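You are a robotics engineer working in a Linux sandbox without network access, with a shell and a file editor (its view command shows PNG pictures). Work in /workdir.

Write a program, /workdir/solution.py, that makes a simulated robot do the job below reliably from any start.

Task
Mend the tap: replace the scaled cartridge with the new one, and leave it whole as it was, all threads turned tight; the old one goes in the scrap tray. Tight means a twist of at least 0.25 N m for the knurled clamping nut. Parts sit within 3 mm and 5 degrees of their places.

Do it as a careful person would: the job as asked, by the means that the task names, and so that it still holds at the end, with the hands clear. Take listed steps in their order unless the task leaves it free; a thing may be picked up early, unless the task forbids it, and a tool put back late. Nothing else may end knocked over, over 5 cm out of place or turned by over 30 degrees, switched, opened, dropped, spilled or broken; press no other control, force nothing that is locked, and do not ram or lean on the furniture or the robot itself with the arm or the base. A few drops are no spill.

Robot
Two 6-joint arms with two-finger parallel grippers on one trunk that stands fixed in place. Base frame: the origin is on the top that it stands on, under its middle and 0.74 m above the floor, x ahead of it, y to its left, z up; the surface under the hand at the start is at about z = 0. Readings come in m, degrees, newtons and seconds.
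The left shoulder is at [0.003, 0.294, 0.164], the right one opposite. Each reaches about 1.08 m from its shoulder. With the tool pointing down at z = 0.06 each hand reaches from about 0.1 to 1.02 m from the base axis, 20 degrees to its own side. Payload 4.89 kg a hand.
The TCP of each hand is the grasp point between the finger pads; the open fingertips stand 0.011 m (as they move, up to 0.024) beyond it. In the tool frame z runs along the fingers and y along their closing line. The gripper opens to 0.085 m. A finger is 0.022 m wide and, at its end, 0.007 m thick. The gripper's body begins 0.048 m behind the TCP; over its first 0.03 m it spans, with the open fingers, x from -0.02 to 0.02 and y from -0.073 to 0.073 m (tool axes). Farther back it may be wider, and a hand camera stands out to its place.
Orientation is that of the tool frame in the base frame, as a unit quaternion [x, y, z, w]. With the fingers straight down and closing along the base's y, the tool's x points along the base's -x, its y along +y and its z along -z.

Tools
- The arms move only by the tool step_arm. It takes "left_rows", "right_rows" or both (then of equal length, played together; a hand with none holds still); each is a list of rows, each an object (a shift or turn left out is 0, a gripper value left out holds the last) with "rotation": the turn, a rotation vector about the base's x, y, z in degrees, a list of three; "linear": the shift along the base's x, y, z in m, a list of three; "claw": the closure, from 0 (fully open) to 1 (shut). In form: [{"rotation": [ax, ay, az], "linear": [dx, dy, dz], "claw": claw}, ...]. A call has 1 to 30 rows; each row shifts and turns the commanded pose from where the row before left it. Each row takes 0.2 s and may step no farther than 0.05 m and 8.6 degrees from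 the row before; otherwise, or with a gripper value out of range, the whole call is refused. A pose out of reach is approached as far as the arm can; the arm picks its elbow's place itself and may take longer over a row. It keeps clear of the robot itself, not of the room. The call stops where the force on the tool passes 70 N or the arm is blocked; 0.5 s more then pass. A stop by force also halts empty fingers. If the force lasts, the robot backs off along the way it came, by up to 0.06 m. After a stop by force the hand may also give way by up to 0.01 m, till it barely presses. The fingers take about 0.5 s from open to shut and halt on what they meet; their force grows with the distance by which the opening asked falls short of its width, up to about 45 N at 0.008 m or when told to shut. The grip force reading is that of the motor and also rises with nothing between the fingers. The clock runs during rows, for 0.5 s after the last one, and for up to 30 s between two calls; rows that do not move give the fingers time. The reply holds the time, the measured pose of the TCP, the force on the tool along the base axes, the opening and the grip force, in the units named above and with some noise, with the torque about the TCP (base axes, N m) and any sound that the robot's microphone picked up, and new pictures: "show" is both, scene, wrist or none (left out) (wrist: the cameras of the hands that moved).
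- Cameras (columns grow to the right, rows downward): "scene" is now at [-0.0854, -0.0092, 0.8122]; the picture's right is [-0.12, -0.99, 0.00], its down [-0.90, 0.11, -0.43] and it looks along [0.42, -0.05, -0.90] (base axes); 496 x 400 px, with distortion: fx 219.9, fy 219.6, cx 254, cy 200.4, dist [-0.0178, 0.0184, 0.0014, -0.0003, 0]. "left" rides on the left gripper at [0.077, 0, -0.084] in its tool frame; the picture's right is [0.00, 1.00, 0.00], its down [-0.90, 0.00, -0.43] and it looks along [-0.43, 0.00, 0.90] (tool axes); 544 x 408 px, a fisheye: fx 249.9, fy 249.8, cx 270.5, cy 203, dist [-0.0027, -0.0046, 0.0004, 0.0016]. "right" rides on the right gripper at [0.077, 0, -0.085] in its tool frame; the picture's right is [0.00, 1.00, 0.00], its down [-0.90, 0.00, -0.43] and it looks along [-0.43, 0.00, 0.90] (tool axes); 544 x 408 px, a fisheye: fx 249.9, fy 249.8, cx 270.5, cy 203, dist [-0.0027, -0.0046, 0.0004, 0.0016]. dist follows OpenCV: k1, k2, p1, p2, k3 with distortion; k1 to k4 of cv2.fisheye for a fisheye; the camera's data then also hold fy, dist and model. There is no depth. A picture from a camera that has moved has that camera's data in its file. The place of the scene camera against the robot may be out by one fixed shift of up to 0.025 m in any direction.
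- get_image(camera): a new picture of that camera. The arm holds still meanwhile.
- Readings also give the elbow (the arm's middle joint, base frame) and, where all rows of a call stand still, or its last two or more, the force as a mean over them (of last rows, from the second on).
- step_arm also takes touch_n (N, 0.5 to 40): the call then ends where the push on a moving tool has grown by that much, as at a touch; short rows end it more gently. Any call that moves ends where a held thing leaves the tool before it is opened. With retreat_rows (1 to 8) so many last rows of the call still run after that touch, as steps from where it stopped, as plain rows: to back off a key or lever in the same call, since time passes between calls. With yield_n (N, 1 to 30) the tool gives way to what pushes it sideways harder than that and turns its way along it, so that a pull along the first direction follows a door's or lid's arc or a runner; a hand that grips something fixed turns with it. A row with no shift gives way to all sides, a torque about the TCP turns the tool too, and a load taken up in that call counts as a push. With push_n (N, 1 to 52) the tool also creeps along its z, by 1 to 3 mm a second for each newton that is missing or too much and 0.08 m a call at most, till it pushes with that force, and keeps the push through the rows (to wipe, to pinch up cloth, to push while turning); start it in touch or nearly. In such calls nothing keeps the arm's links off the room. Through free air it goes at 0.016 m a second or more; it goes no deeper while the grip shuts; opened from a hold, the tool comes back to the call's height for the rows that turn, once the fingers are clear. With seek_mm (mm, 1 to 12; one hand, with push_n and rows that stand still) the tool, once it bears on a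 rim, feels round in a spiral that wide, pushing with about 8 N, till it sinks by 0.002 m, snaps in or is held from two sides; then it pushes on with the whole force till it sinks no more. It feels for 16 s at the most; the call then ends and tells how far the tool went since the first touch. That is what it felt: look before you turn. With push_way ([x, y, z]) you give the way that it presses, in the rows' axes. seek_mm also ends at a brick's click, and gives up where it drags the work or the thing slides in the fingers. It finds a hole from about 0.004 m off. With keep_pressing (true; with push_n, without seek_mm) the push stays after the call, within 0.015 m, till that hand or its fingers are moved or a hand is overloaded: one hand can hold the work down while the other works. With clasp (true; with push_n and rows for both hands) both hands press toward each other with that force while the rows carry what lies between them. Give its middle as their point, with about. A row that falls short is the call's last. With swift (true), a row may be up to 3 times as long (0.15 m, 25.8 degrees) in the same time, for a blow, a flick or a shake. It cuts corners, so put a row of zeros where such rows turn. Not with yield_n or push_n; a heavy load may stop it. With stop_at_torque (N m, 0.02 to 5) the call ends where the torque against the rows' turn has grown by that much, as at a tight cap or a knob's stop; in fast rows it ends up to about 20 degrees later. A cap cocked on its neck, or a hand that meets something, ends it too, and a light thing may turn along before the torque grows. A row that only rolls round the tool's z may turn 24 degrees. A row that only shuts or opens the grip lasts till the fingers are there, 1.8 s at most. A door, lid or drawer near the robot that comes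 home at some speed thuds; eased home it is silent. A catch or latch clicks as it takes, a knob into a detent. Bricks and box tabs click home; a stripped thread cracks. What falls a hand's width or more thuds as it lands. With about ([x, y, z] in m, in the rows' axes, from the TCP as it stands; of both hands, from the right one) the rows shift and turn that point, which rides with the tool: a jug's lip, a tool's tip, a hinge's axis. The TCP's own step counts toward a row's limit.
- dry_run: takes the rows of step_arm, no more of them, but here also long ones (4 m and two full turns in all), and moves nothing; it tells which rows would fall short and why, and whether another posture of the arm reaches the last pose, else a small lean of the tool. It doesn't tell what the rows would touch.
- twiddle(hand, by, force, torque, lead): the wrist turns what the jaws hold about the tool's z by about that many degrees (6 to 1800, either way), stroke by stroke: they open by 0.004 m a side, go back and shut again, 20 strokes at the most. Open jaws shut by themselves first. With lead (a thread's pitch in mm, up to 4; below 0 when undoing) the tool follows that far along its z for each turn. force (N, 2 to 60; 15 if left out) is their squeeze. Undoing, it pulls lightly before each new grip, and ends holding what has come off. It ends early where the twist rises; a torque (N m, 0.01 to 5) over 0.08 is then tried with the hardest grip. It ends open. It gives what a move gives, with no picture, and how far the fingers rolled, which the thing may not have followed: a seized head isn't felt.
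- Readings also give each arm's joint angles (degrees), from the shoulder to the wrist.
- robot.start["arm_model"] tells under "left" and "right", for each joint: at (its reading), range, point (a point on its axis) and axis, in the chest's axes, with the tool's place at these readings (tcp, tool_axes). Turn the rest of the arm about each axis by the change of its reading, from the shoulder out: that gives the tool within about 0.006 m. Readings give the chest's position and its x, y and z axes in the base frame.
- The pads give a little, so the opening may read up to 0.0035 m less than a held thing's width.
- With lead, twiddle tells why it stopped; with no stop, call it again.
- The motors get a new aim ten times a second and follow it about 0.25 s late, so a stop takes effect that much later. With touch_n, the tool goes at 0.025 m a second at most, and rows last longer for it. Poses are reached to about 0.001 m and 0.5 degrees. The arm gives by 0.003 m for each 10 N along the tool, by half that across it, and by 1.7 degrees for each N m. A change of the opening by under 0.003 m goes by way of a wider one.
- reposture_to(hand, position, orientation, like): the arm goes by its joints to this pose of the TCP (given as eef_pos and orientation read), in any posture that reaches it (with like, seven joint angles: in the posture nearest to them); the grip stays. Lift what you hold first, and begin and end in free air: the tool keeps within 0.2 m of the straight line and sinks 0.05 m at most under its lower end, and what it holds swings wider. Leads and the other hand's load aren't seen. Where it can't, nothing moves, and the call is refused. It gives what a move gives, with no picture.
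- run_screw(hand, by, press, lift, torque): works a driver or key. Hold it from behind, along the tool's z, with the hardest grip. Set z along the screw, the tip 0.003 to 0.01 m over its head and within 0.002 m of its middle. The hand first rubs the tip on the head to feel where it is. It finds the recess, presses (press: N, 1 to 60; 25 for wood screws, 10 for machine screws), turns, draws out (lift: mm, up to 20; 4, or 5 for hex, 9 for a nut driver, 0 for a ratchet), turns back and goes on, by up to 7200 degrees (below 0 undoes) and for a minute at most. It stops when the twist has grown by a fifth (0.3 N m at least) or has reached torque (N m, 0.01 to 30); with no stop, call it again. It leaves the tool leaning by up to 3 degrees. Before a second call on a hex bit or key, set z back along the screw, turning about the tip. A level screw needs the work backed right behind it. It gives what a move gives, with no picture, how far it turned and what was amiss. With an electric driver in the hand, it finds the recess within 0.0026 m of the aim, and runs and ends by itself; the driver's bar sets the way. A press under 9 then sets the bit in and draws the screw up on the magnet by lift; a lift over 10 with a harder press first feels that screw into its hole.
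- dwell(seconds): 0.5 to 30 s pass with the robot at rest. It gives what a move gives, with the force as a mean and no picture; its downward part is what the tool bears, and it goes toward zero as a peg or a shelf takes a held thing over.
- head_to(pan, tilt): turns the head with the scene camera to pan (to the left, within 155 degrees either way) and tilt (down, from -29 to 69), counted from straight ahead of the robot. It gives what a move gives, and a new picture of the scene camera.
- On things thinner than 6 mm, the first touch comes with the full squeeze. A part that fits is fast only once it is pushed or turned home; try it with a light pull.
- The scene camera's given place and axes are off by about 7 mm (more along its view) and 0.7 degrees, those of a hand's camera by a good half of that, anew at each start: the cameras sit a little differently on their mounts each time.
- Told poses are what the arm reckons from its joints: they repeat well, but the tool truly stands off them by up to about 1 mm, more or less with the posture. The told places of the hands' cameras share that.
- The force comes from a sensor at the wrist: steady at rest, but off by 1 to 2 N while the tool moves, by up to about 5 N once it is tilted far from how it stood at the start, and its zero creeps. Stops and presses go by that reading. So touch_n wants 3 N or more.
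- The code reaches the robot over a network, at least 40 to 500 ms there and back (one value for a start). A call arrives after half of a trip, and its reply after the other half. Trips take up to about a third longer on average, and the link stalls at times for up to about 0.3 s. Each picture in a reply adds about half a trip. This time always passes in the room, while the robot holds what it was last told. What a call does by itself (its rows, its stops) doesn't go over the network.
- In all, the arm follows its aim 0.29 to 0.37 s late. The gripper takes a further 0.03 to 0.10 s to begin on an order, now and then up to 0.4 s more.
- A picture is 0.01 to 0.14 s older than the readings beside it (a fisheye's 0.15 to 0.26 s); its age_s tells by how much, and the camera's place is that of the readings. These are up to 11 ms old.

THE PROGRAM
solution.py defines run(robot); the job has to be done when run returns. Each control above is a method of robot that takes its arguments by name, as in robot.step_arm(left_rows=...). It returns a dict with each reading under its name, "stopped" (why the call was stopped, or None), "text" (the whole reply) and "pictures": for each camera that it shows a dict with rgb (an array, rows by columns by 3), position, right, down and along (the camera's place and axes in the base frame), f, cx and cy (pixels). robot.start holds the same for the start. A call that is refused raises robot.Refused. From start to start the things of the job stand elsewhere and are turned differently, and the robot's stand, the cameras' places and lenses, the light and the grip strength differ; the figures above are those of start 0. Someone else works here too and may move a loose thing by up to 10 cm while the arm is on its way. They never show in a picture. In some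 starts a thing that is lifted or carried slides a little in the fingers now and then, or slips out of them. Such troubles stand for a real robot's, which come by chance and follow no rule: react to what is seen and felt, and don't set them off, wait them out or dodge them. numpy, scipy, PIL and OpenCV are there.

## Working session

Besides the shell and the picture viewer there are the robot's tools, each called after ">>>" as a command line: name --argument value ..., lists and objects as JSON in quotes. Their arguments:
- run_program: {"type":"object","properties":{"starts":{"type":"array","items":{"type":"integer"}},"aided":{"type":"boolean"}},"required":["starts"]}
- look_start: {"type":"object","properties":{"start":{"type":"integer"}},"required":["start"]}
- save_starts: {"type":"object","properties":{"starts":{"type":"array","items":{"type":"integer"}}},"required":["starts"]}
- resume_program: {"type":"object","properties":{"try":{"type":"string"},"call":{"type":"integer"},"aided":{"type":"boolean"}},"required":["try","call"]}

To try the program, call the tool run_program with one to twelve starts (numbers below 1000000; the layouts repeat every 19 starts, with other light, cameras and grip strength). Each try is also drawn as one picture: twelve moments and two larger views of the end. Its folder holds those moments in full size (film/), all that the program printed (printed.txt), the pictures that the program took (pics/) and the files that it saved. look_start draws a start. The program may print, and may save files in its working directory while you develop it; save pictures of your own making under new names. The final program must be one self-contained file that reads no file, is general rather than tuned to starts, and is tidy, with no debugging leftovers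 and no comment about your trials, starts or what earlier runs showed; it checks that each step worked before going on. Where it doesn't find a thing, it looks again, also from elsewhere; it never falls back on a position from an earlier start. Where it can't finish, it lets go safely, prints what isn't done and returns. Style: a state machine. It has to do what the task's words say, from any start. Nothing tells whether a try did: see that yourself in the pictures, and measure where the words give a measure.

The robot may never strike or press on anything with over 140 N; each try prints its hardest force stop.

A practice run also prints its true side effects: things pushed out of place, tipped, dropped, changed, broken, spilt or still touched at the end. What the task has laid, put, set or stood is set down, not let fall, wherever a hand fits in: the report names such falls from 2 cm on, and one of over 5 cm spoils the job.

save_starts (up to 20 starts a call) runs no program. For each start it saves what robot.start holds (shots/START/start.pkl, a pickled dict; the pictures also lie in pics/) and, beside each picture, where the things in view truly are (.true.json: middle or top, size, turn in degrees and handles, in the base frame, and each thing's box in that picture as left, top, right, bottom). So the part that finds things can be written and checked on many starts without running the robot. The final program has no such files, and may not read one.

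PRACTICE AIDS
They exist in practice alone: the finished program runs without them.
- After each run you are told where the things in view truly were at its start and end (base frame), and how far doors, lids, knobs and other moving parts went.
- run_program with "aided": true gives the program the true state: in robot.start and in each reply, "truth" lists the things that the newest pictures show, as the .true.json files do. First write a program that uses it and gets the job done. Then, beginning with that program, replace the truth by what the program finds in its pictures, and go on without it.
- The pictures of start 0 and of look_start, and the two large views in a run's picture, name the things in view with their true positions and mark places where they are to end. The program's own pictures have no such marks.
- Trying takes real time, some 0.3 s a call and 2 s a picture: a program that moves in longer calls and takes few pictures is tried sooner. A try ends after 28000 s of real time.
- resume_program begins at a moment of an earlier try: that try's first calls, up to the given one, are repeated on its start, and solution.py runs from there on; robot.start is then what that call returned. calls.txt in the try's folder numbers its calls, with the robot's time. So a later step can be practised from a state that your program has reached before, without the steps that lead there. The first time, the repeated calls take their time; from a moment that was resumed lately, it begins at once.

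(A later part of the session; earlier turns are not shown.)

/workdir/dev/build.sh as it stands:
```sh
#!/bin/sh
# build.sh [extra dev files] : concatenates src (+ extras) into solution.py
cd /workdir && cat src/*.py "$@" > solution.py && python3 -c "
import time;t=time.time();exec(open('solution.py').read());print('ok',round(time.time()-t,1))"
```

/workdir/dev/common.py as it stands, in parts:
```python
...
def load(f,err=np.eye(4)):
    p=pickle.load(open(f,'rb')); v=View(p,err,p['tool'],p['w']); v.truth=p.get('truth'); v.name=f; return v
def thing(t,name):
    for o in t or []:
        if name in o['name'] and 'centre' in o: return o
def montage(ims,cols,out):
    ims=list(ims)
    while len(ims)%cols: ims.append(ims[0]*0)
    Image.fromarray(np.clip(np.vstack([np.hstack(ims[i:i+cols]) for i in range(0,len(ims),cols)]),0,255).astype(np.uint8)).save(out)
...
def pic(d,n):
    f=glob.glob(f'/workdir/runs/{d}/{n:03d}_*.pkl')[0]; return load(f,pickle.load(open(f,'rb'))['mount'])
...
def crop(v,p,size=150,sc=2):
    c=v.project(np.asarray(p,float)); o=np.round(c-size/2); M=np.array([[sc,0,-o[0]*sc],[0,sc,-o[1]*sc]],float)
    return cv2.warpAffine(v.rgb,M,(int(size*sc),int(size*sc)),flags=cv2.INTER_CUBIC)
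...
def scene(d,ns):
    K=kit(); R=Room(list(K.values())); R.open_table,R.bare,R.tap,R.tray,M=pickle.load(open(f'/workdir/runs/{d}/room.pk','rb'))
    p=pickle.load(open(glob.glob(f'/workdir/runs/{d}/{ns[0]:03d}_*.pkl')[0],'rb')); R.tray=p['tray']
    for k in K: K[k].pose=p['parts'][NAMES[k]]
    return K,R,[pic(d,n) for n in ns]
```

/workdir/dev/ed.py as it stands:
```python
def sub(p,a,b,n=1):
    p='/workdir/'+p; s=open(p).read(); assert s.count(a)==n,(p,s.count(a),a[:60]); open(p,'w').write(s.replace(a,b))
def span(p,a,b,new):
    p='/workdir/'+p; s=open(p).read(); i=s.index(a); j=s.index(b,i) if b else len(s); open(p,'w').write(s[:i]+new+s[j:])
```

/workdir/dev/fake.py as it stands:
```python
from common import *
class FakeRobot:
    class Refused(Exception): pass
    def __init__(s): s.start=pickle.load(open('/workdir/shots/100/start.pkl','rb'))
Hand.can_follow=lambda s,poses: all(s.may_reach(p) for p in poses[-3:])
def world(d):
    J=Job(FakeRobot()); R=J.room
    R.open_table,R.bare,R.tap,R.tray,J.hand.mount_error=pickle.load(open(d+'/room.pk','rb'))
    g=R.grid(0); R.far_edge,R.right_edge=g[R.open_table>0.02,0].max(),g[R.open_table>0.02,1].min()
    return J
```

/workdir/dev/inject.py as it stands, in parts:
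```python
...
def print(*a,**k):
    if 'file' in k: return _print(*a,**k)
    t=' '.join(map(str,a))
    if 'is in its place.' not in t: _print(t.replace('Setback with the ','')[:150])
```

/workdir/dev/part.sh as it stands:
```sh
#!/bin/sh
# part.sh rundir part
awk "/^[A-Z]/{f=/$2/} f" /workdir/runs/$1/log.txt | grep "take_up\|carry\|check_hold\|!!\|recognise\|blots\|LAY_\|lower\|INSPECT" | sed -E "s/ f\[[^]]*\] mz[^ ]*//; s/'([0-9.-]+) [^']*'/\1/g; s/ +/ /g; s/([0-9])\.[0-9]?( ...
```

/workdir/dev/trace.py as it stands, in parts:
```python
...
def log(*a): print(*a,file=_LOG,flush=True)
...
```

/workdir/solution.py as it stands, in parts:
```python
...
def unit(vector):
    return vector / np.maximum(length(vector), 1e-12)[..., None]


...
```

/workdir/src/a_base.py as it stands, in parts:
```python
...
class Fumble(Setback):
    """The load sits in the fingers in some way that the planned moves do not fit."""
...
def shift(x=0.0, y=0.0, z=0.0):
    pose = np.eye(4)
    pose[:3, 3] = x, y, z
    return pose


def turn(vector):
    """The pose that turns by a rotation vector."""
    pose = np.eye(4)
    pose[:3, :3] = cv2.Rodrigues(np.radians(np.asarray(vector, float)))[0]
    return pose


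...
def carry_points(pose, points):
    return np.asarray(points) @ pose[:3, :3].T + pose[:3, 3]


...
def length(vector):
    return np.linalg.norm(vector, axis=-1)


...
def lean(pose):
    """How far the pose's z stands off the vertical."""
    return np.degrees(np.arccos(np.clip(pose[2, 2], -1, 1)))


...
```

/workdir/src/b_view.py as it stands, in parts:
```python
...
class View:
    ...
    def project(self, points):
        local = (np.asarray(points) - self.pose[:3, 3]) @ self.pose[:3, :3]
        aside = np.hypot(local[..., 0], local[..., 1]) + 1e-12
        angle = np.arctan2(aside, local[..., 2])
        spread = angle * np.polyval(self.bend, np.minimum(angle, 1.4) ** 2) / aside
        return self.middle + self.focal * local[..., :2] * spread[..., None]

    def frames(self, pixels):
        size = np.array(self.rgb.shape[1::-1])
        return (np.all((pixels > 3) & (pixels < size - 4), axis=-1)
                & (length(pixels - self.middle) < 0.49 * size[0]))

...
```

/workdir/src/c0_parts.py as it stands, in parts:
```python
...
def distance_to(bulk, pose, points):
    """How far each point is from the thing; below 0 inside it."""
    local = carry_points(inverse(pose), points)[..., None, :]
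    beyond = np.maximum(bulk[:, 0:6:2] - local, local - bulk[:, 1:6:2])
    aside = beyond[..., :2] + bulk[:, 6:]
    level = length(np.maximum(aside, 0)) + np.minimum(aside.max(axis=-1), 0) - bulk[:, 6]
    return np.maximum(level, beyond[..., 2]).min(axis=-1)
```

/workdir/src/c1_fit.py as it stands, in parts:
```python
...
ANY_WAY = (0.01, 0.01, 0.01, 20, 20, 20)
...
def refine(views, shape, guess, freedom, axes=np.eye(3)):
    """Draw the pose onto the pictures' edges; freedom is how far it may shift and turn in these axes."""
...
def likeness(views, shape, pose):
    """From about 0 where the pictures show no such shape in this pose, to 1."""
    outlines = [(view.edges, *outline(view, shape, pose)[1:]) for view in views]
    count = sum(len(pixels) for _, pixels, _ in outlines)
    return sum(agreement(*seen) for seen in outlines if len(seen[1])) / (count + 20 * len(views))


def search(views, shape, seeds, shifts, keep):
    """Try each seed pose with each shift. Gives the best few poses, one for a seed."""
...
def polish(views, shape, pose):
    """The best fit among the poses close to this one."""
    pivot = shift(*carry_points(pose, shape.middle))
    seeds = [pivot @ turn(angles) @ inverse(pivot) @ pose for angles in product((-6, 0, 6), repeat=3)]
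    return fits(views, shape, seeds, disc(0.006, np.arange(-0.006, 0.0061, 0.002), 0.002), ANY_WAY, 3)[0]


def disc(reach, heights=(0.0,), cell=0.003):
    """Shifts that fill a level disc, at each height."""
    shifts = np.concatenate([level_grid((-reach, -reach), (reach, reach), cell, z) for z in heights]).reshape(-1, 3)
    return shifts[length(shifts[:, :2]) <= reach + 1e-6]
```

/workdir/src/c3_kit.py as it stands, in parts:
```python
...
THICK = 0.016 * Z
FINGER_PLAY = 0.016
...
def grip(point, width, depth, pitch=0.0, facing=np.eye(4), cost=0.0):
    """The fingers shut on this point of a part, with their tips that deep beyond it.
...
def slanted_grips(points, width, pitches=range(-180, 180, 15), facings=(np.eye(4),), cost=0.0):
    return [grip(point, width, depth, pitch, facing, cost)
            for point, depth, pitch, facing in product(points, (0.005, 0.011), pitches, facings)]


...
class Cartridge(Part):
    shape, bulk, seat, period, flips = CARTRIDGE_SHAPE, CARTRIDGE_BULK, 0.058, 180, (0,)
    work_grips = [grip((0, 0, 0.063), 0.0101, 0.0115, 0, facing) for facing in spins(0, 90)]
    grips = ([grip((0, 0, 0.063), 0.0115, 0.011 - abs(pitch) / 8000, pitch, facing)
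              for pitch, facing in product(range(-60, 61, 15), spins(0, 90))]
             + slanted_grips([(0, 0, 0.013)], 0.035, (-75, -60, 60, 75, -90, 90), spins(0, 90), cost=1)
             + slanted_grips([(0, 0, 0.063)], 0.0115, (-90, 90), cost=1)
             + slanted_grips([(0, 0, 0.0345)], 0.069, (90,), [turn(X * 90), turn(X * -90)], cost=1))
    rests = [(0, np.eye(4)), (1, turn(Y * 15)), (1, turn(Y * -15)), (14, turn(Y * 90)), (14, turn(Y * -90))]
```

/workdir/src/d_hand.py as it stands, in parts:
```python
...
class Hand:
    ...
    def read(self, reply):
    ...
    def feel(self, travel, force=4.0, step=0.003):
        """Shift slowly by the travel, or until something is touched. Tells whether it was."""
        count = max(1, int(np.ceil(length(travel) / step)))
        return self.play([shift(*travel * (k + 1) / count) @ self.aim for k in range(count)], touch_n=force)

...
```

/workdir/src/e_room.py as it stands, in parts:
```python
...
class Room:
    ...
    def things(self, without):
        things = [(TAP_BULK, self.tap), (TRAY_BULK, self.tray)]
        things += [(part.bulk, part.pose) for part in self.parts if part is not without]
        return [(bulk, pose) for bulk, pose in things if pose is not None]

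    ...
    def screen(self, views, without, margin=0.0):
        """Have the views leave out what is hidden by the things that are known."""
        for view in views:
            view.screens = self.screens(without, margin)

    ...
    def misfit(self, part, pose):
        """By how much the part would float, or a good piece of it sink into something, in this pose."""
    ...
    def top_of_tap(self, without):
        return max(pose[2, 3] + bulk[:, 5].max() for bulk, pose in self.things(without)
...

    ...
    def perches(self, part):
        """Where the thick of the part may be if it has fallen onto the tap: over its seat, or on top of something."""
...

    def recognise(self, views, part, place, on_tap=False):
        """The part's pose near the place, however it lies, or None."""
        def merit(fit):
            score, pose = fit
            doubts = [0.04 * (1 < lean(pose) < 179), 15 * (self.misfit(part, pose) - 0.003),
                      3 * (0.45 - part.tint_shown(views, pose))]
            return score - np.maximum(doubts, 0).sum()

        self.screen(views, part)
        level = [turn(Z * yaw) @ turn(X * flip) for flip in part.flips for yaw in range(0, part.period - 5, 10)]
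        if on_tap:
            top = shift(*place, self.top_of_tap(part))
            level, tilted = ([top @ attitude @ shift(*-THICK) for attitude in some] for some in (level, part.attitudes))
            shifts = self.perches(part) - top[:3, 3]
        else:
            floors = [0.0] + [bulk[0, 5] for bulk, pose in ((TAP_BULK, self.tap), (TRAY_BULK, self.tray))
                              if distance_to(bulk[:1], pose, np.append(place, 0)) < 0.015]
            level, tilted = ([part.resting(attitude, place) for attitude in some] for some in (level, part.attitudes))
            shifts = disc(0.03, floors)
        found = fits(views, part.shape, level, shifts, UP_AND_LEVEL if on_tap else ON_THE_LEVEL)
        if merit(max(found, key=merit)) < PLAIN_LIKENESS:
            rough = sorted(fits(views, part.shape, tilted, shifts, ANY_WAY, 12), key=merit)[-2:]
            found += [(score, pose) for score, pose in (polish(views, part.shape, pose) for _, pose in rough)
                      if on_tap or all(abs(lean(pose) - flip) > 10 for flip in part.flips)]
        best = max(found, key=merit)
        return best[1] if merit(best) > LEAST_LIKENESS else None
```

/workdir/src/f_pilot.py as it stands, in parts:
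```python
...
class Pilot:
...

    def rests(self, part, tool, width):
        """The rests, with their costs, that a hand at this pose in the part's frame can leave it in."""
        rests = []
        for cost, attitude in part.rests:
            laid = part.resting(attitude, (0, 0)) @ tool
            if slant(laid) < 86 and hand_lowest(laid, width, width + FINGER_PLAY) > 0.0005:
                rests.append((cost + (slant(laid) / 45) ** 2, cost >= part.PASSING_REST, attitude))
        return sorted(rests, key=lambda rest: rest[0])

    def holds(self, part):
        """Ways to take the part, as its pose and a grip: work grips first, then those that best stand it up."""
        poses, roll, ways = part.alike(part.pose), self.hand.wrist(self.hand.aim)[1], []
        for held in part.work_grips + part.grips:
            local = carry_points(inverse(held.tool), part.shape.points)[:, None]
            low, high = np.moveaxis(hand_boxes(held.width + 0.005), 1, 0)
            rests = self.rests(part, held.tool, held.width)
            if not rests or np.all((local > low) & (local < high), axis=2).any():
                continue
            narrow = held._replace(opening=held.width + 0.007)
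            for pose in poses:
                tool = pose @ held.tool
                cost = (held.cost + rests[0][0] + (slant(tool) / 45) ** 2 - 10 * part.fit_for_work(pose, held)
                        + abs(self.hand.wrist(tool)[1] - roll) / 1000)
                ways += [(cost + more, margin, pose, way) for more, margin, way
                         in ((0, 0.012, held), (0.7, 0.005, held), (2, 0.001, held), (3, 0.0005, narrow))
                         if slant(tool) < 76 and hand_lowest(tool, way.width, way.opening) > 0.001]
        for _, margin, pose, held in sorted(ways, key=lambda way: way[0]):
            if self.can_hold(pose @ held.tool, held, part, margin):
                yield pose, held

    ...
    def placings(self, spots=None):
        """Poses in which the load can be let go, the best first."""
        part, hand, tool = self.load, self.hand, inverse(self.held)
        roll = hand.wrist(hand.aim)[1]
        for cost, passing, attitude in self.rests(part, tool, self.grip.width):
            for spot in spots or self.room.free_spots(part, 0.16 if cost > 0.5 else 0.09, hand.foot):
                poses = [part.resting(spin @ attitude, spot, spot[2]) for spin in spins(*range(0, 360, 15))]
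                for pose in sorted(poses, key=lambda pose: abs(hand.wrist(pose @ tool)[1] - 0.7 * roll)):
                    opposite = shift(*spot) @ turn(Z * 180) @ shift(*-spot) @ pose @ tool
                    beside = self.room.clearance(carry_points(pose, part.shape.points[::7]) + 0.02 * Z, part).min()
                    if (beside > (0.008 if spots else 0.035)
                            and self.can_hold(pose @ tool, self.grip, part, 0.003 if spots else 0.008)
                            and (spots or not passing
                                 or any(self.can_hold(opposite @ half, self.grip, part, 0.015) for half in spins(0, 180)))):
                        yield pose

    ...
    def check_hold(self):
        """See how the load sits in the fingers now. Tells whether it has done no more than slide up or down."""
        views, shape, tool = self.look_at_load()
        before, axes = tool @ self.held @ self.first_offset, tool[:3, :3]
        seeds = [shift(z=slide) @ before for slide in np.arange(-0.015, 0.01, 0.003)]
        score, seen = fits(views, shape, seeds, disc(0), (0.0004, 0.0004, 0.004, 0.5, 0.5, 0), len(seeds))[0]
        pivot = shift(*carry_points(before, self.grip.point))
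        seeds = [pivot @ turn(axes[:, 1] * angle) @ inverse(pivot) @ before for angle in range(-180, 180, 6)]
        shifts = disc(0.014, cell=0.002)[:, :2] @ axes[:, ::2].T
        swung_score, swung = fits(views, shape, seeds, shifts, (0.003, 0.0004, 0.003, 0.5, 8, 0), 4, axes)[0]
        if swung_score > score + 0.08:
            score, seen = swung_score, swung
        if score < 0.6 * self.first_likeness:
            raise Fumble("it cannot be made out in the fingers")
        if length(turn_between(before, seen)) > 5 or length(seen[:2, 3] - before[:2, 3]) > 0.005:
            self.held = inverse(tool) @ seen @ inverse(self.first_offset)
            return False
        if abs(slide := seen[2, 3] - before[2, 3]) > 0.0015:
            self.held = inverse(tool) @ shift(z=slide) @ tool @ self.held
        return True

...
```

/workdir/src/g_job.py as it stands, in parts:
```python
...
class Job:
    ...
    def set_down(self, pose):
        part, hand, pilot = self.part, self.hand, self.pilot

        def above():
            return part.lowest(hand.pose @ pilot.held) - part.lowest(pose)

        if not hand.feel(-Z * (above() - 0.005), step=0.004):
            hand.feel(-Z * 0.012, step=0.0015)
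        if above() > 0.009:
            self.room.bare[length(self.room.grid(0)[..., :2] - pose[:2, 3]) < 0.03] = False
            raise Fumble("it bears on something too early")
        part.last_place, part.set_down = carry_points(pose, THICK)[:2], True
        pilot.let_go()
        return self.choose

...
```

```bash
cd /workdir/dev && cat > tmp_a.py <<'E'
from common import *
d='024_start113'; W=int(sys.argv[1])
A=[turn(Z * yaw) @ turn(Y * pitch) @ turn(X * roll) for pitch in range(-42, 71, 14) for yaw, roll in product(np.arange(0, 360, 10/np.cos(np.radians(pitch))), range(0,360,30))]
print(len(A))
for ns,c in (((23,24,25),(0.327,-.054,.11)),((49,50,51),(.348,-.085,.05)),((54,55,56),(.348,-.085,.05))):
    K,R,vs=scene(d,ns); part=K['lever']; R.screen(vs,part); t=time.time()
    top=shift(*R.tap[:2,3],R.top_of_tap(part)); shifts=R.perches(part)-top[:3,3]
    seeds=[top@a@shift(*-THICK) for a in A]; keep=[v.edges for v in vs]
    if W:
        pts=R.tap[:3,3]+disc(0.16,np.arange(.025,.13,.003),.003); pts=pts[np.min([distance_to(b,p,pts) for b,p in R.things(part)],axis=0)<.001]
        for v in vs:
            m=np.zeros(v.rgb.shape[:2],np.float32); px=v.project(pts); px=px[v.frames(px)].round().astype(int); m[px[:,1],px[:,0]]=1
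            v.edges=v.edges*(1-.7*cv2.dilate(m,np.ones((5,5))))[...,None]
    rough=search(vs,part.shape,seeds,shifts,200); print(W,ns,'search',round(time.time()-t)); t=time.time(); k=0
    for v,e in zip(vs,keep): v.edges=e
    out=[]
    for i,p in enumerate(rough):
        q=refine(vs,part.shape,p,ANY_WAY); s=likeness(vs,part.shape,q); e=length(carry_points(q,part.shape.middle)-c)
        out.append((s-15*max(0,R.misfit(part,q)-.003),i,s,e,q))
    for m,i,s,e,q in sorted(out,key=lambda o:-o[0])[:4]:
        print(' ',i,f'like {s:.2f} err {e*1000:.0f} lean {lean(q):.0f} mis {R.misfit(part,q)*1000:.0f}',((carry_points(q,THICK)-R.tap[:3,3])*1000).round(),Rotation.from_matrix(q[:3,:3]).as_euler('ZYX',degrees=True).round(),f'{polish(vs,part.shape,q)[0]:.2f}',flush=True)
E
(python3 tmp_a.py 0 > /tmp/o0 & python3 tmp_a.py 1 > /tmp/o1; wait); cat /tmp/o0 /tmp/o1
```

```text
3096
0 (23, 24, 25) search 99
  76 like 0.36 err 1 lean 54 mis 0 [ 15.  -6. 135.] [ 9. 50. 24.] 0.37
  92 like 0.22 err 2 lean 52 mis -0 [ 17.  -5. 135.] [ 2. 52.  9.] 0.37
  39 like 0.18 err 16 lean 91 mis -0 [ 16.  10. 134.] [12. 43. 91.] 0.20
  36 like 0.21 err 28 lean 95 mis 5 [43.  1. 88.] [ -1. -46. -97.] 0.26
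0 (49, 50, 51) search 132
  14 like 0.22 err 54 lean 104 mis 2 [ 53.   4. 104.] [-166.   54.  114.] 0.24
  77 like 0.20 err 46 lean 99 mis 0 [ 53.   2. 105.] [-158.   70.  115.] 0.22
  72 like 0.19 err 41 lean 103 mis 3 [48.  3. 95.] [-133.   74.  146.] 0.23
  124 like 0.19 err 40 lean 98 mis 0 [ 53.   3. 105.] [ -33.   70. -115.] 0.21
0 (54, 55, 56) search 65
  48 like 0.30 err 130 lean 18 mis 6 [  1.   1. 124.] [128.   2.  18.] 0.25
  83 like 0.25 err 129 lean 12 mis 4 [  1.   1. 126.] [155.  11.  -5.] 0.28
  100 like 0.25 err 127 lean 12 mis 4 [  1.   1. 126.] [176.  12.  -0.] 0.28
  50 like 0.32 err 128 lean 17 mis 8 [  1.   1. 122.] [119.   1.  17.] 0.32
3096
1 (23, 24, 25) search 140
  39 like 0.36 err 1 lean 54 mis 0 [ 15.  -6. 135.] [ 9. 50. 24.] 0.37
  57 like 0.20 err 10 lean 114 mis 3 [ 15.  12. 124.] [ -21.   30. -118.] 0.26
  58 like 0.18 err 16 lean 87 mis 2 [ 13.  -5. 128.] [-19.  57. -85.] 0.19
  48 like 0.18 err 14 lean 89 mis -5 [ 12.   4. 142.] [15. 43. 89.] 0.20
1 (49, 50, 51) search 115
  22 like 0.18 err 26 lean 113 mis 0 [ 41.  -6. 101.] [-55.  52. 128.] 0.19
  43 like 0.19 err 62 lean 66 mis 5 [ 37. -16.  85.] [103.  31.  61.] 0.20
  75 like 0.17 err 23 lean 113 mis 4 [ 38. -10.  92.] [-64.  42. 121.] 0.19
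  56 like 0.16 err 15 lean 72 mis 0 [ 41. -21.  87.] [-57.  72.   9.] 0.27
1 (54, 55, 56) search 53
  135 like 0.16 err 98 lean 99 mis 0 [ 23.  24. 115.] [  79.   49. -104.] 0.14
  190 like 0.13 err 20 lean 125 mis 1 [ 38. -18.  95.] [ -54.   44. -142.] 0.17
  58 like 0.13 err 83 lean 89 mis 0 [ 28.  22. 113.] [87. 65. 88.] 0.16
  127 like 0.12 err 11 lean 62 mis 2 [ 38. -16.  86.] [-36.  57.  33.] 0.22
```

```bash
cd /workdir && python3 - <<'E'
exec(open('dev/ed.py').read())
sub('src/e_room.py','shifts, ANY_WAY, 12), key=merit)[-2:]','shifts, ANY_WAY, 8 + len(tilted) // 15), key=merit)[-3:]')
E
dev/part.sh 024_start111 clamping 125 | grep -v "blots\|rel0\|lower" | tail -22; echo; dev/part.sh 024_start117 scaled 125 | grep -v "blots" | head -16; echo; dev/part.sh 024_start106 lever 125 | grep -v "blots" | grep -B3 -A5 "left the"; echo;  dev/part.sh 024_start108 lever 125 | grep -v "blots" | grep -B3 -A18 "left the"
```

```text
 !! Setback('injected') t289 p[280 112 153] r-95 s14 w54 heard: thud
 recognise pics[45, 46, 47] [259 125 17] y25 l180 [0.55, 0.51] true ([0.261, 0.125, 0.009], 16.0, 180)
 recognise pics[77, 78, 79] [259 125 17] y18 l180 [0.40, 0.53] true ([0.261, 0.125, 0.009], 16.0, 180)
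 take_up [ 2 0 13] pt[0 0 3] w49+16 rel135
 !! Fumble('there is no place where it can be stood') t537 p[271 124 49] r-36 s45 w49 
LAY_DOWN clamping nut t537 p[271 124 49] r-36 s45 w49 cpu33
 recognise pics[82, 83, 84] [ 449 -475 17] y12 l180 [0.53, 0.52] true ([0.45, -0.476, 0.009], -5.0, 180)
 take_up [-3 0 13] pt[0 0 3] w49+16 rel135
 carry [ 437 -323 24] y-120 l90 t597 p[ 432 -331 51] r-78 s45 w48 
 !! Fumble('it cannot be made out in the fingers') t598 p[ 432 -331 51] r-78 s45 w48 
LAY_DOWN clamping nut t598 p[ 432 -331 51] r-78 s45 w48 cpu35
 recognise pics[88, 89, 90] [ 430 -308 17] y14 l180 [0.28, 0.52] true ([0.43, -0.309, 0.009], 108.0, 180)
 take_up [ 1 0 13] pt[0 0 3] w49+16 rel135
 carry [ 517 -181 24] y-60 l90 t657 p[ 512 -174 49] r-93 s45 w49 
 check_hold True pic93 [ 1 0 13] [0.49, 0.51] true [-4 -0 19] tilt 90
 recognise pics[94, 95, 96] [ 518 -180 25] y-61 l89 [0.43, 0.43] true ([0.523, -0.188, 0.025], -150.0, 90)
 take_up [-7 0 25] pt[ 0 0 13] w49+16 rel45
 carry [ 430 -335 0] y120 l0 t699 p[ 423 -324 37] r104 s45 w48 
 check_hold True pic99 [-7 0 25] [0.51, 0.57] true [-1 -0 20 ] tilt 0
 recognise pics[100, 101, 102] [ 430 -336 0 ] y-12 l0 [0.57, 0.53] true ([0.43, -0.336, 0.009], -106.0, 0)
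 check_hold True pic105 [-0 -0 25] [0.56, 0.56] true [-0 0 17] tilt 0
INSPECT clamping nut t816 p[234 -49 155] r-118 s0 w65 cpu43

 take_up [-0 0 75 ] pt[ 0 0 63] w10+16 rel0
 !! Setback('injected') t341 p[359 179 118 ] r-82 s0 w16 
 recognise pics[45, 46, 47] None [0.00, 0.15] true ([0.381, 0.187, 0.022], -46.0, 90)
 recognise pics[48, 49, 50] [356 162 21] y-2 l90 [0.44, 0.44] true ([0.381, 0.187, 0.022], -46.0, 90)
 take_up [-11 0 24] pt[ 0 0 13] w35+16 rel60
 carry [ 440 -390 0] y120 l0 t433 p[ 431 -375 36] r113 s60 w36 
 check_hold False pic53 [16 1 23 ] [0.24, 0.35] true [18 -1 6] tilt 2
 carry [ 428 -401 17] y45 l90 t442 p[ 432 -400 60] r85 s30 w36 
 check_hold True pic54 [16 1 23 ] [0.28, 0.32] true [19 -0 7 ] tilt 90
 recognise pics[55, 56, 57] [ 446 -385 17] y-173 l89 [0.40, 0.42] true ([0.423, -0.411, 0.018], 138.0, 90)
 take_up [45 0 63] pt[ 0 0 63] w12+16 rel45
 carry [ 595 -330 0] y-45 l0 t494 p[ 586 -320 92 ] r-47 s45 w10 
 !! Fumble('it cannot be made out in the fingers') t496 p[ 586 -320 91] r-47 s45 w10 
LAY_DOWN scaled cartridge t496 p[ 586 -320 91] r-47 s45 w10 cpu27
 recognise pics[61, 62, 63] [ 562 -328 17] y-1 l90 [0.43, 0.43] true ([0.597, -0.331, 0.018], -95.0, 90)
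 take_up [-62 0 19] pt[ 0 0 63] w12+16 rel90

 check_hold True pic126 [ 0 0 10] [0.48, 0.50] true [-0 36 28] tilt 174
 recognise pics[127, 128, 129] [ 434 -340 28] y168 l172 [0.43, 0.43] true ([0.471, -0.351, 0.014], 75.0, 174)
 take_up [ 3 -0 7] pt[0 0 5] w46+16 rel135
 !! Setback('it has left the fingers') t772 p[ 386 -242 48] r-13 s36 w37 stopped in row 16
 recognise pics[137, 138, 139] [ 433 -276 29] y112 l172 [0.48, 0.48] true ([0.455, -0.309, 0.014], 34.0, 174)
 take_up [-0 0 1 ] pt[ 0 0 10] w46+16 rel180
 carry [ 568 -485 30] y180 l174 t834 p[ 567 -485 46 ] r-67 s6 w44 
 check_hold True pic142 [-0 -0 6] [0.49, 0.48] true [-0 36 25] tilt 174
 recognise pics[143, 144, 145] [ 569 -486 28] y157 l173 [0.52, 0.52] true ([0.607, -0.486, 0.014], 90.0, 174)

 check_hold True pic117 [0 0 1] [0.39, 0.44] true [ 1 36 22] tilt 175
 recognise pics[118, 119, 120] [ 439 -386 28] y-163 l173 [0.48, 0.48] true ([0.472, -0.364, 0.014], 125.0, 174)
 take_up [ 2 -0 7] pt[0 0 5] w46+16 rel135
 !! Setback('it has left the fingers') t901 p[ 425 -108 149] r91 s13 w36 heard: thud stopped in row 19
 recognise pics[128, 129, 130] [ 467 -142 0 ] y120 l0 [0.55, 0.46] true ([0.448, -0.11, 0.02], 31.0, 0)
 take_up [-48 0 17] pt[39 0 28] w20+7 rel30
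 carry [415 25 0] y165 l0 t962 p[383 33 54] r-42 s30 w20 
 check_hold True pic133 [-50 -0 21] [0.41, 0.42] true [-5 0 20] tilt 4
 recognise pics[134, 135, 136] [414 25 0 ] y164 l0 [0.42, 0.44] true ([0.378, 0.035, 0.02], 75.0, 0)
 take_up [37 0 30] pt[37 0 28] w20+16 rel0
 check_hold True pic139 [37 0 30] [0.43, 0.42] true [ 1 0 10] tilt 0
 lower None proud -0 at [ 0 -0 110] y0 l0.2
INSPECT lever t1022 p[ 322 -100 188] r-31 s0 w36 cpu112
 !! Setback('it does not sit fast') t1033 p[ 331 -121 189] r127 s0 w84 
 take_up [37 0 31 ] pt[37 0 28] w20+16 rel0
 carry [ 140 -100 0] y105 l0 t1056 p[130 -63 45] r48 s0 w19 
 check_hold True pic145 [37 0 31 ] [0.50, 0.50] true [-0 0 11] tilt 1
 recognise pics[146, 147, 148] [139 -99 0 ] y103 l0 [0.50, 0.48] true ([0.13, -0.064, 0.02], 15.0, 0)
 take_up [37 0 29] pt[37 0 28] w20+16 rel0
 check_hold True pic151 [37 0 32 ] [0.39, 0.42] true [ 0 0 10] tilt 2
 lower None proud -1 at [ -0 -0 109] y0 l0.9
INSPECT lever t1122 p[ 322 -100 189] r-32 s0 w35 cpu117
```

```bash
cd /workdir/dev && cat > grips.py <<'E'
# outcome of every grip that is not a work grip
import glob,re,sys
from collections import defaultdict
O=defaultdict(list)
for f in sorted(glob.glob(f'/workdir/runs/{sys.argv[1]}/log.txt')):
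    cur=None
    for l in open(f):
        if l.startswith('PICK'): n=l.split()[1]
        if 'take_up' in l:
            m=re.search(r'take_up (\[.*?\]) pt(\[.*?\]) w(\d+).* rel(\d+)',l); pt=[round(float(x)) for x in m[2][1:-1].split()]
            cur=None if m[4]=='0' else (n.replace('scaled','cart').replace('new','cart'),str(pt),m[3],m[4])
        if cur and 'note_hold' in l: p=l.split()[1][3:]
        if cur and ('check_hold' in l or '!!' in l):
            r='ok' if 'check_hold True' in l else 'inj' if 'injected' in l else ('TURN' if 'check_hold' in l else 'DROP' if 'left the' in l else 'UNSEEN' if 'made out' in l else 'OTHER')+f"({f.split('/')[-2].replace('_start','/')}:{p})"
            if r!='inj' and not (cur[0]=='lever' and cur[2]=='20' and '023_start108' in f): O[cur].append(r)
            cur=None
for k in sorted(O): print(*k,' '.join(O[k]))
E
python3 grips.py '02[234]_*'; cat > tmp_a.py <<'E'
from common import *
ims=[]
for d,ns in (('024_start111',(86,87)),('024_start117',(59,60)),('024_start106',(131,)),('024_start108',(122,))):
    for n in ns:
        v=pic(d,n); ims.append(crop(v,carry_points(v.tool,(0,0,.02)),260,1.5))
montage(ims,3,'/tmp/m.png')
E
python3 tmp_a.py
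```

```text
Traceback (most recent call last):
  File "/workdir/dev/grips.py", line 10, in <module>
    m=re.search(r'take_up (\[.*?\]) pt(\[.*?\]) w(\d+).* rel(\d+)',l); pt=[round(float(x)) for x in m[2][1:-1].split()]
                                                                                                    ~^^^
TypeError: 'NoneType' object is not subscriptable
```

View /tmp/m.png

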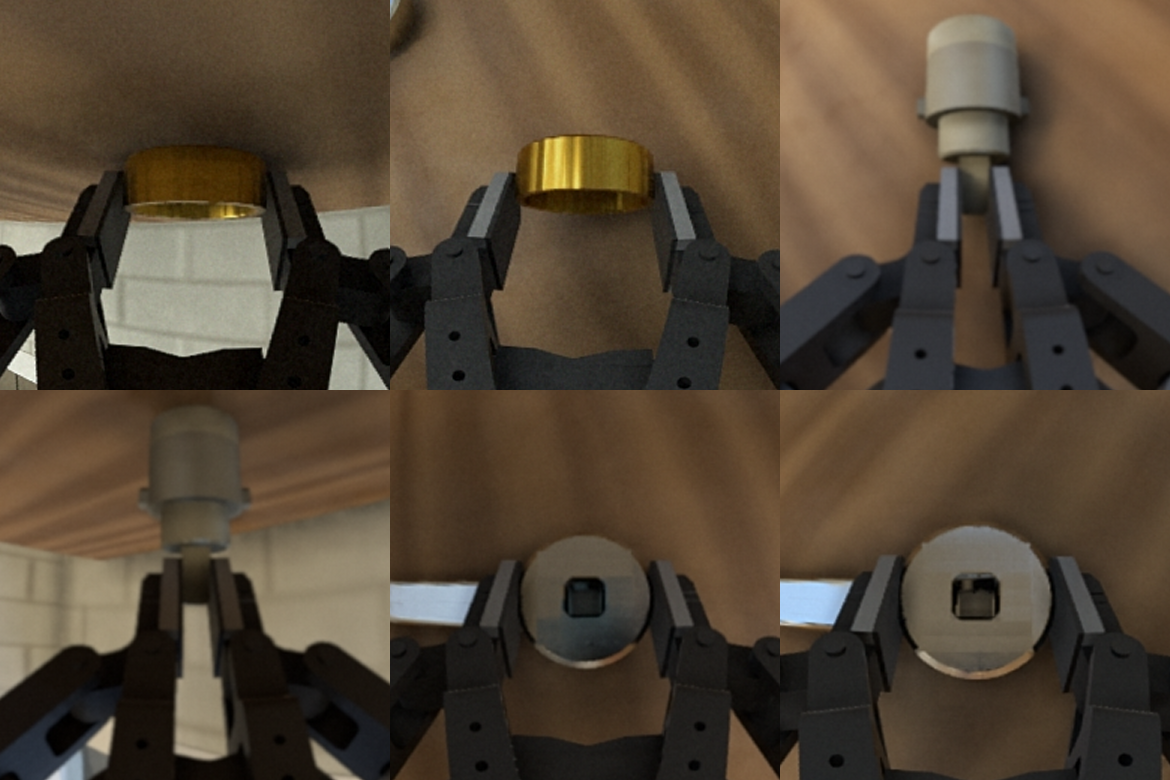

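```bash
cd /workdir/dev && sed -i "s/l); pt=\[round/l)\n            if not m: continue\n            pt=[round/" grips.py && python3 grips.py '02[34]_*'; cd ..; for s in runs/024_*; do dev/part.sh $(basename $s) lever 110 | grep -A3 "w46" | grep "w46\|carry\|check_hold\|!!" | sed "s/^/${s##*start}/"; done
```

```text
cart [0, 0, 13] 35 60 ok ok TURN(024/117:52)
cart [0, 0, 13] 35 75 ok ok ok ok
cart [0, 0, 63] 12 15 ok ok ok ok
cart [0, 0, 63] 12 45 ok ok UNSEEN(024/117:59)
cart [0, 0, 63] 12 60 ok ok
cart [0, 0, 63] 12 90 DROP(023/105:91) ok DROP(024/117:65)
clamping [0, 0, 14] 49 45 ok ok ok
clamping [0, 0, 4] 49 135 ok ok OTHER(024/111:81) UNSEEN(024/111:86) ok
cover [0, 0, 14] 56 15 ok
cover [0, 0, 14] 56 30 ok ok
cover [0, 0, 14] 56 45 ok
cover [0, 0, 7] 56 120 ok
lever [0, 0, 10] 46 180 ok ok
lever [0, 0, 12] 46 180 DROP(023/108:134)
lever [0, 0, 5] 46 120 ok
lever [0, 0, 5] 46 135 DROP(024/106:131) ok DROP(024/108:122) TURN(024/116:139)
lever [0, 0, 5] 46 150 ok
lever [0, 0, 5] 46 180 ok
lever [0, 0, 5] 46 75 ok
lever [39, 0, 28] 20 30 ok
lever [39, 0, 28] 8 90 ok ok ok ok
lever [60, 0, 31] 20 15 ok
lever [60, 0, 31] 8 90 ok
lever [84, 0, 34] 20 15 ok
104 take_up [-4 0 7] pt[0 0 5] w46+16 rel120
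104 carry [ 478 -283 22] y30 l90 t827 p[ 478 -285 46 ] r-43 s30 w44 
104 check_hold True pic121 [-5 0 9] [0.39, 0.48] true [14 37 15] tilt 91
106 take_up [ 0 0 10] pt[0 0 5] w46+16 rel180
106 carry [ 433 -339 30] y165 l174 t727 p[ 432 -340 56] r-97 s6 w44 
106 check_hold True pic126 [ 0 0 10] [0.48, 0.50] true [-0 36 28] tilt 174
106 take_up [ 3 -0 7] pt[0 0 5] w46+16 rel135
106 !! Setback('it has left the fingers') t772 p[ 386 -242 48] r-13 s36 w37 stopped in row 16
106 take_up [-0 0 1 ] pt[ 0 0 10] w46+16 rel180
106 carry [ 568 -485 30] y180 l174 t834 p[ 567 -485 46 ] r-67 s6 w44 
106 check_hold True pic142 [-0 -0 6] [0.49, 0.48] true [-0 36 25] tilt 174
106 take_up [ 2 -0 8 ] pt[0 0 5] w46+16 rel135
106 carry [ 420 -311 22] y0 l90 t880 p[ 420 -313 44] r131 s45 w45 
106 check_hold True pic148 [ 2 -0 8 ] [0.43, 0.50] true [-10 -36 21] tilt 89
108 take_up [-0 0 1] pt[ 0 0 10] w46+16 rel180
108 !! Setback('injected') t770 p[ 182 -153 187] r-46 s7 w52 heard: thud
108 take_up [0 0 1] pt[ 0 0 10] w46+16 rel180
108 carry [ 438 -385 30] y-150 l174 t848 p[ 437 -386 45] r-41 s6 w45 
108 check_hold True pic117 [0 0 1] [0.39, 0.44] true [ 1 36 22] tilt 175
108 take_up [ 2 -0 7] pt[0 0 5] w46+16 rel135
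108 !! Setback('it has left the fingers') t901 p[ 425 -108 149] r91 s13 w36 heard: thud stopped in row 19
109 take_up [-5 -0 11] pt[0 0 5] w46+16 rel75
109 carry [ 465 -162 13] y-150 l35 t763 p[ 462 -160 39] r83 s40 w44 
109 check_hold True pic112 [-5 -0 11] [0.43, 0.49] true [14 37 6] tilt 36
116 take_up [ 3 -0 7] pt[0 0 5] w46+16 rel135
116 carry [150 119 22] y-15 l90 t1014 p[149 116 44] r9 s45 w45 
116 check_hold False pic140 [ 4 -0 10] [0.40, 0.57] true [-10 -36 22 ] tilt 89
116 carry [150 119 22] y-15 l90 t1017 p[149 116 48] r10 s40 w45 
117 take_up [-1 0 6] pt[0 0 5] w46+16 rel150
117 carry [ 444 -284 22] y165 l90 t1195 p[ 444 -280 41] r32 s60 w44 
117 check_hold True pic143 [-8 -0 10 ] [0.41, 0.44] true [ 1 36 26 ] tilt 93
```

```bash
cd /workdir && python3 - <<'E'
exec(open('dev/ed.py').read())
sub('src/c3_kit.py','0.046,','0.045,',2)
sub('src/c3_kit.py','slanted_grips([(0, 0, 0.013)], 0.035,','slanted_grips([(0, 0, 0.018), (0, 0, 0.013)], 0.035,')
sub('src/c3_kit.py','0.0115, (-90, 90), cost=1)','0.0115, (-90, 90), cost=6)')
sub('src/f_pilot.py','''        if score < 0.6 * self.first_likeness:
            raise Fumble("it cannot be made out in the fingers")
''','''        if score < 0.6 * self.first_likeness:
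            if self.load.ready:
                raise Fumble("it cannot be made out in the fingers")
            return True
''')
sub('src/f_pilot.py','''    def rests(self, part, tool, width):
        """The rests, with their costs, that a hand at this pose in the part's frame can leave it in."""
''','''    def rests(self, part, tool, width, margin):
        """The rests, with their costs, that a hand at this pose in the part's frame can leave it in."""
''')
sub('src/f_pilot.py','width + FINGER_PLAY) > 0.0005:','width + FINGER_PLAY) > margin:')
sub('src/f_pilot.py','self.rests(part, held.tool, held.width)','self.rests(part, held.tool, held.width, 0.001)')
sub('src/f_pilot.py','self.rests(part, tool, self.grip.width)','self.rests(part, tool, self.grip.width, -0.002)')
sub('src/g_job.py','''        if not hand.feel(-Z * (above() - 0.005), step=0.004):
            hand.feel(-Z * 0.012, step=0.0015)
''','''        if not hand.feel(-Z * (above() - 0.005), step=0.004):
            hand.feel(-Z * 0.04, step=0.0015)
''')
E
grep -h -A2 "^INSPECT lever" runs/024_start108/log.txt | cut -c1-200; grep -B9 -m1 "^INSPECT lever" runs/024_start108/log.txt | cut -c1-150; cd dev;  (timeout 500 python3 t27.py 1 18 > /tmp/o0 & timeout 500 python3 t27.py 3 18 > /tmp/o1; wait); cat /tmp/o0 /tmp/o1 | sort -k2 | cut -c9-
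```

```text
INSPECT lever t1022.7 p[ 322.5 -100.4  188.3] r-31 s0 f[-0.9 -0.9 -0.2] mz0.01 w36.0  cpu112
  !! Setback('it does not sit fast') t1033.3 p[ 331.3 -121.1  189.9] r127 s0 f[-1.5 -0.7 -0.2] mz0.02 w84.8 
    seen pic142 ['0.47 [ 285.4 -100.3  110.4] y1.3 l2.4']
--
INSPECT lever t1122.4 p[ 322.7 -100.4  189.3] r-32 s0 f[-0.1 -1.1 -0.2] mz0.01 w35.6  cpu117
    seen pic154 ['0.47 [ 285.3 -100.3  110.3] y1.2 l0.5']
LOOK_OVER lever t1133.2 p[ 331.5 -121.4  189.9] r126 s0 f[-0.6 -0.7  0.4] mz0.0 w85.2  cpu118
    feel True t1011.8 p[ 323.  -100.2  140.5] r-31 s0 f[ 1.  -1.3 -3.4] mz0.01 w19.6 heard: snap stopped in row 13
    lower None proud -0.4 at [  0.7  -0.2 110.1] y0.1 l0.2
PRESS_HOME lever t1011.8 p[ 323.  -100.2  140.5] r-31 s0 f[ 1.  -1.3 -3.4] mz0.01 w19.6 heard: snap stopped in row 13 cpu112
    bear None t1013.2 p[ 323.  -100.2  140.5] r-31 s0 f[-1.4 -2.   5.1] mz-0.01 w19.6 
    bear None t1014.7 p[ 323.  -100.2  140.5] r-31 s0 f[-1.  -1.3  3. ] mz0.0 w19.6 
    bear None t1016.1 p[ 323.  -100.2  140.5] r-31 s0 f[ 0.1 -0.2 -6. ] mz0.0 w19.6 
    bear None t1017.5 p[ 323.  -100.2  140.5] r-31 s0 f[-2.1 -1.9  4.3] mz-0.01 w19.6 
    bear None t1019.0 p[ 323.  -100.2  140.5] r-31 s0 f[-2.1 -1.7  4.4] mz0.0 w19.6 
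    let_go t1019.0 p[ 323.  -100.2  140.5] r-31 s0 f[-2.1 -1.7  4.4] mz0.0 w19.6 
INSPECT lever t1022.7 p[ 322.5 -100.4  188.3] r-31 s0 f[-0.9 -0.9 -0.2] mz0.01 w36.0  cpu112
clamping nut 180 [  99. -214.] w49 x0 s45>45 l90 | w49 x0 s45>45 l0 | ready 2s
clamping nut 180 [ 137. -293.] w49 x0 s45>45 l90 | w49 x0 s45>45 l0 | ready 2s
clamping nut 180 [-104. -104.] w49 x0 s30>60 l90 | w49 x0 s45>45 l0 | ready 3s
clamping nut 180 [-120.   76.] w49 x0 s45>45 l90 | w49 x0 s45>45 l0 | ready 2s
clamping nut 180 [-160.  -89.] w49 x0 s45>45 l90 | w49 x0 s45>45 l0 | ready 2s
clamping nut 180 [252. -35.] w49 x0 s45>45 l90 | w49 x0 s45>45 l0 | ready 2s
cover 180 [  3. 201.] w56 x0 s45>45 l90 | w56 x0 s45>45 l0 | ready 2s
cover 180 [  35. -128.] w56 x0 s45>45 l90 | w56 x0 s45>45 l0 | ready 3s
cover 180 [114.  33.] w56 x0 s45>45 l90 | w56 x0 s45>45 l0 | ready 4s
cover 180 [183.  -3.] w56 x0 s45>45 l90 | w56 x0 s45>45 l0 | ready 5s
cover 180 [84. 86.] w56 x0 s30>60 l90 | w56 x0 s45>45 l0 | ready 3s
cover 180 [97. 25.] w56 x0 s30>60 l90 | w56 x0 s45>45 l0 | ready 5s
lever 174 [  43. -169.] w45 x0 s45>45 l90 | w8 x39 s0>55 l35 | ready 3s
lever 174 [  87. -368.] w20 x39 s6>6 l174 | w45 x0 s45>45 l90 | w8 x39 s0>55 l35 | ready 4s
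lever 174 [ -45. -193.] w45 x0 s45>45 l90 | w8 x39 s0>55 l35 | ready 3s
lever 174 [-112.  432.] w45 x0 s45>45 l90 | w8 x39 s0>55 l35 | ready 3s
lever 174 [-125.   98.] w20 x39 s6>6 l174 | w45 x0 s45>45 l90 | w8 x39 s0>55 l35 | ready 4s
lever 174 [116.  42.] w20 x60 s24>24 l174 | w45 x0 s45>45 l90 | w8 x39 s0>55 l35 | ready 5s
lever 90 [  25. -212.] w8 x39 s9>55 l35 | ready 2s
lever 90 [ -58. -140.] w45 x0 s31>40 l20 | ready 2s
lever 90 [ -87. -137.] w45 x0 s31>40 l20 | ready 2s
lever 90 [ 131. -352.] w8 x39 s9>55 l35 | ready 2s
lever 90 [ 88. -83.] w45 x0 s9>55 l35 | ready 2s
lever 90 [ 95. -65.] w45 x0 s36>43 l20 | ready 2s
lever 90 [-119.   92.] w8 x39 s9>55 l35 | ready 2s
lever 90 [-125. -217.] w8 x39 s21>64 l35 | ready 2s
lever 90 [-145.  -49.] w8 x39 s6>58 l35 | ready 2s
lever 90 [-155.   46.] w8 x39 s9>55 l35 | ready 2s
lever 90 [-162.  -41.] w8 x39 s9>55 l35 | ready 2s
lever 90 [-31. 125.] w8 x39 s9>55 l35 | ready 2s
new cartridge 90 [   4. -185.] w12 x0 s30>75 l15 | ready 1s
new cartridge 90 [  30. -324.] w12 x0 s33>60 l0 | ready 1s
new cartridge 90 [ 195. -265.] w12 x0 s45>45 l0 | ready 1s
new cartridge 90 [-123.  -13.] w12 x0 s47>45 l0 | ready 1s
new cartridge 90 [-38. 115.] w12 x0 s30>60 l0 | ready 1s
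new cartridge 90 [159. -39.] w12 x0 s33>60 l0 | ready 1s
```

```bash
cd /workdir && grep -B1 "let_go" runs/02[234]_*/log.txt | grep "feel False" | cut -c1-150; echo; grep -c . /dev/null; grep -B1 "let_go" runs/02[234]_*/log.txt | grep -c "feel True"; awk 'length>120{print FILENAME": "FNR": "length}' src/*.py; python3 -m pyflakes --version 2>/dev/null; dev/build.sh; python3 - <<'E'
import ast,re
s=open('/workdir/solution.py').read(); t=ast.parse(s)
names=set()
for n in ast.walk(t):
    if isinstance(n,(ast.FunctionDef,ast.ClassDef)): names.add(n.name)
    if isinstance(n,ast.Name) and isinstance(n.ctx,ast.Store): names.add(n.id)
    if isinstance(n,ast.Attribute) and isinstance(n.ctx,ast.Store): names.add(n.attr)
    if isinstance(n,ast.alias): names.add(n.asname or n.name)
used={n.id for n in ast.walk(t) if isinstance(n,ast.Name) and isinstance(n.ctx,ast.Load)}|{n.attr for n in ast.walk(t) if isinstance(n,ast.Attribute) and isinstance(n.ctx,ast.Load)}
print(sorted(names-used)); print(len(re.findall(r'\.place\b',s)))
E
cd dev; cat > tmp_a.py <<'E'
from common import *
best=[]
for f in glob.glob('/workdir/runs/02[34]_*/[0-9]*find*.pkl'):
    p=pickle.load(open(f,'rb')); o=thing(p.get('truth'),'leaflet')
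    if o:
        d=np.array(o['centre'])-p['position']; best.append((unit(d)@np.array(p['along'])+unit(d)[0]-length(d),f))
best.sort(); v=load(best[-1][1]); w=load(best[-5][1]); print(best[-1])
montage([cv2.resize(x.rgb,None,fx=1.4,fy=1.4,interpolation=cv2.INTER_CUBIC) for x in (v,w)],2,'/tmp/m.png')
E
python3 tmp_a.py
```

```text
runs/023_start110/log.txt-    feel False t1056.3 p[159.  138.1  24.8] r-56 s45 f[-3.4  2.5  1.3] mz0.16 w56.9 
runs/024_start102/log.txt-    feel False t765.3 p[ 440.1 -384.5   20.3] r0 s0 f[-0.2  0.2  0.6] mz0.04 w56.5 
runs/024_start117/log.txt-    feel False t449.3 p[ 431.5 -401.    38.7] r85 s30 f[ 0.2 -0.3  0.1] mz0.08 w36.0 

0
193
src/c0_parts.py: 95: 124
src/c3_kit.py: 16: 122
src/c3_kit.py: 44: 127
src/c3_kit.py: 60: 122
src/d_hand.py: 63: 126
src/f_pilot.py: 158: 124
src/g_job.py: 114: 125
src/g_job.py: 231: 128
src/g_job.py: 272: 128
ok 1.1
['_', '__init__']
0
(np.float64(1.286019268777473), '/workdir/runs/023_start106/007_find_tap_lever.pkl')
```

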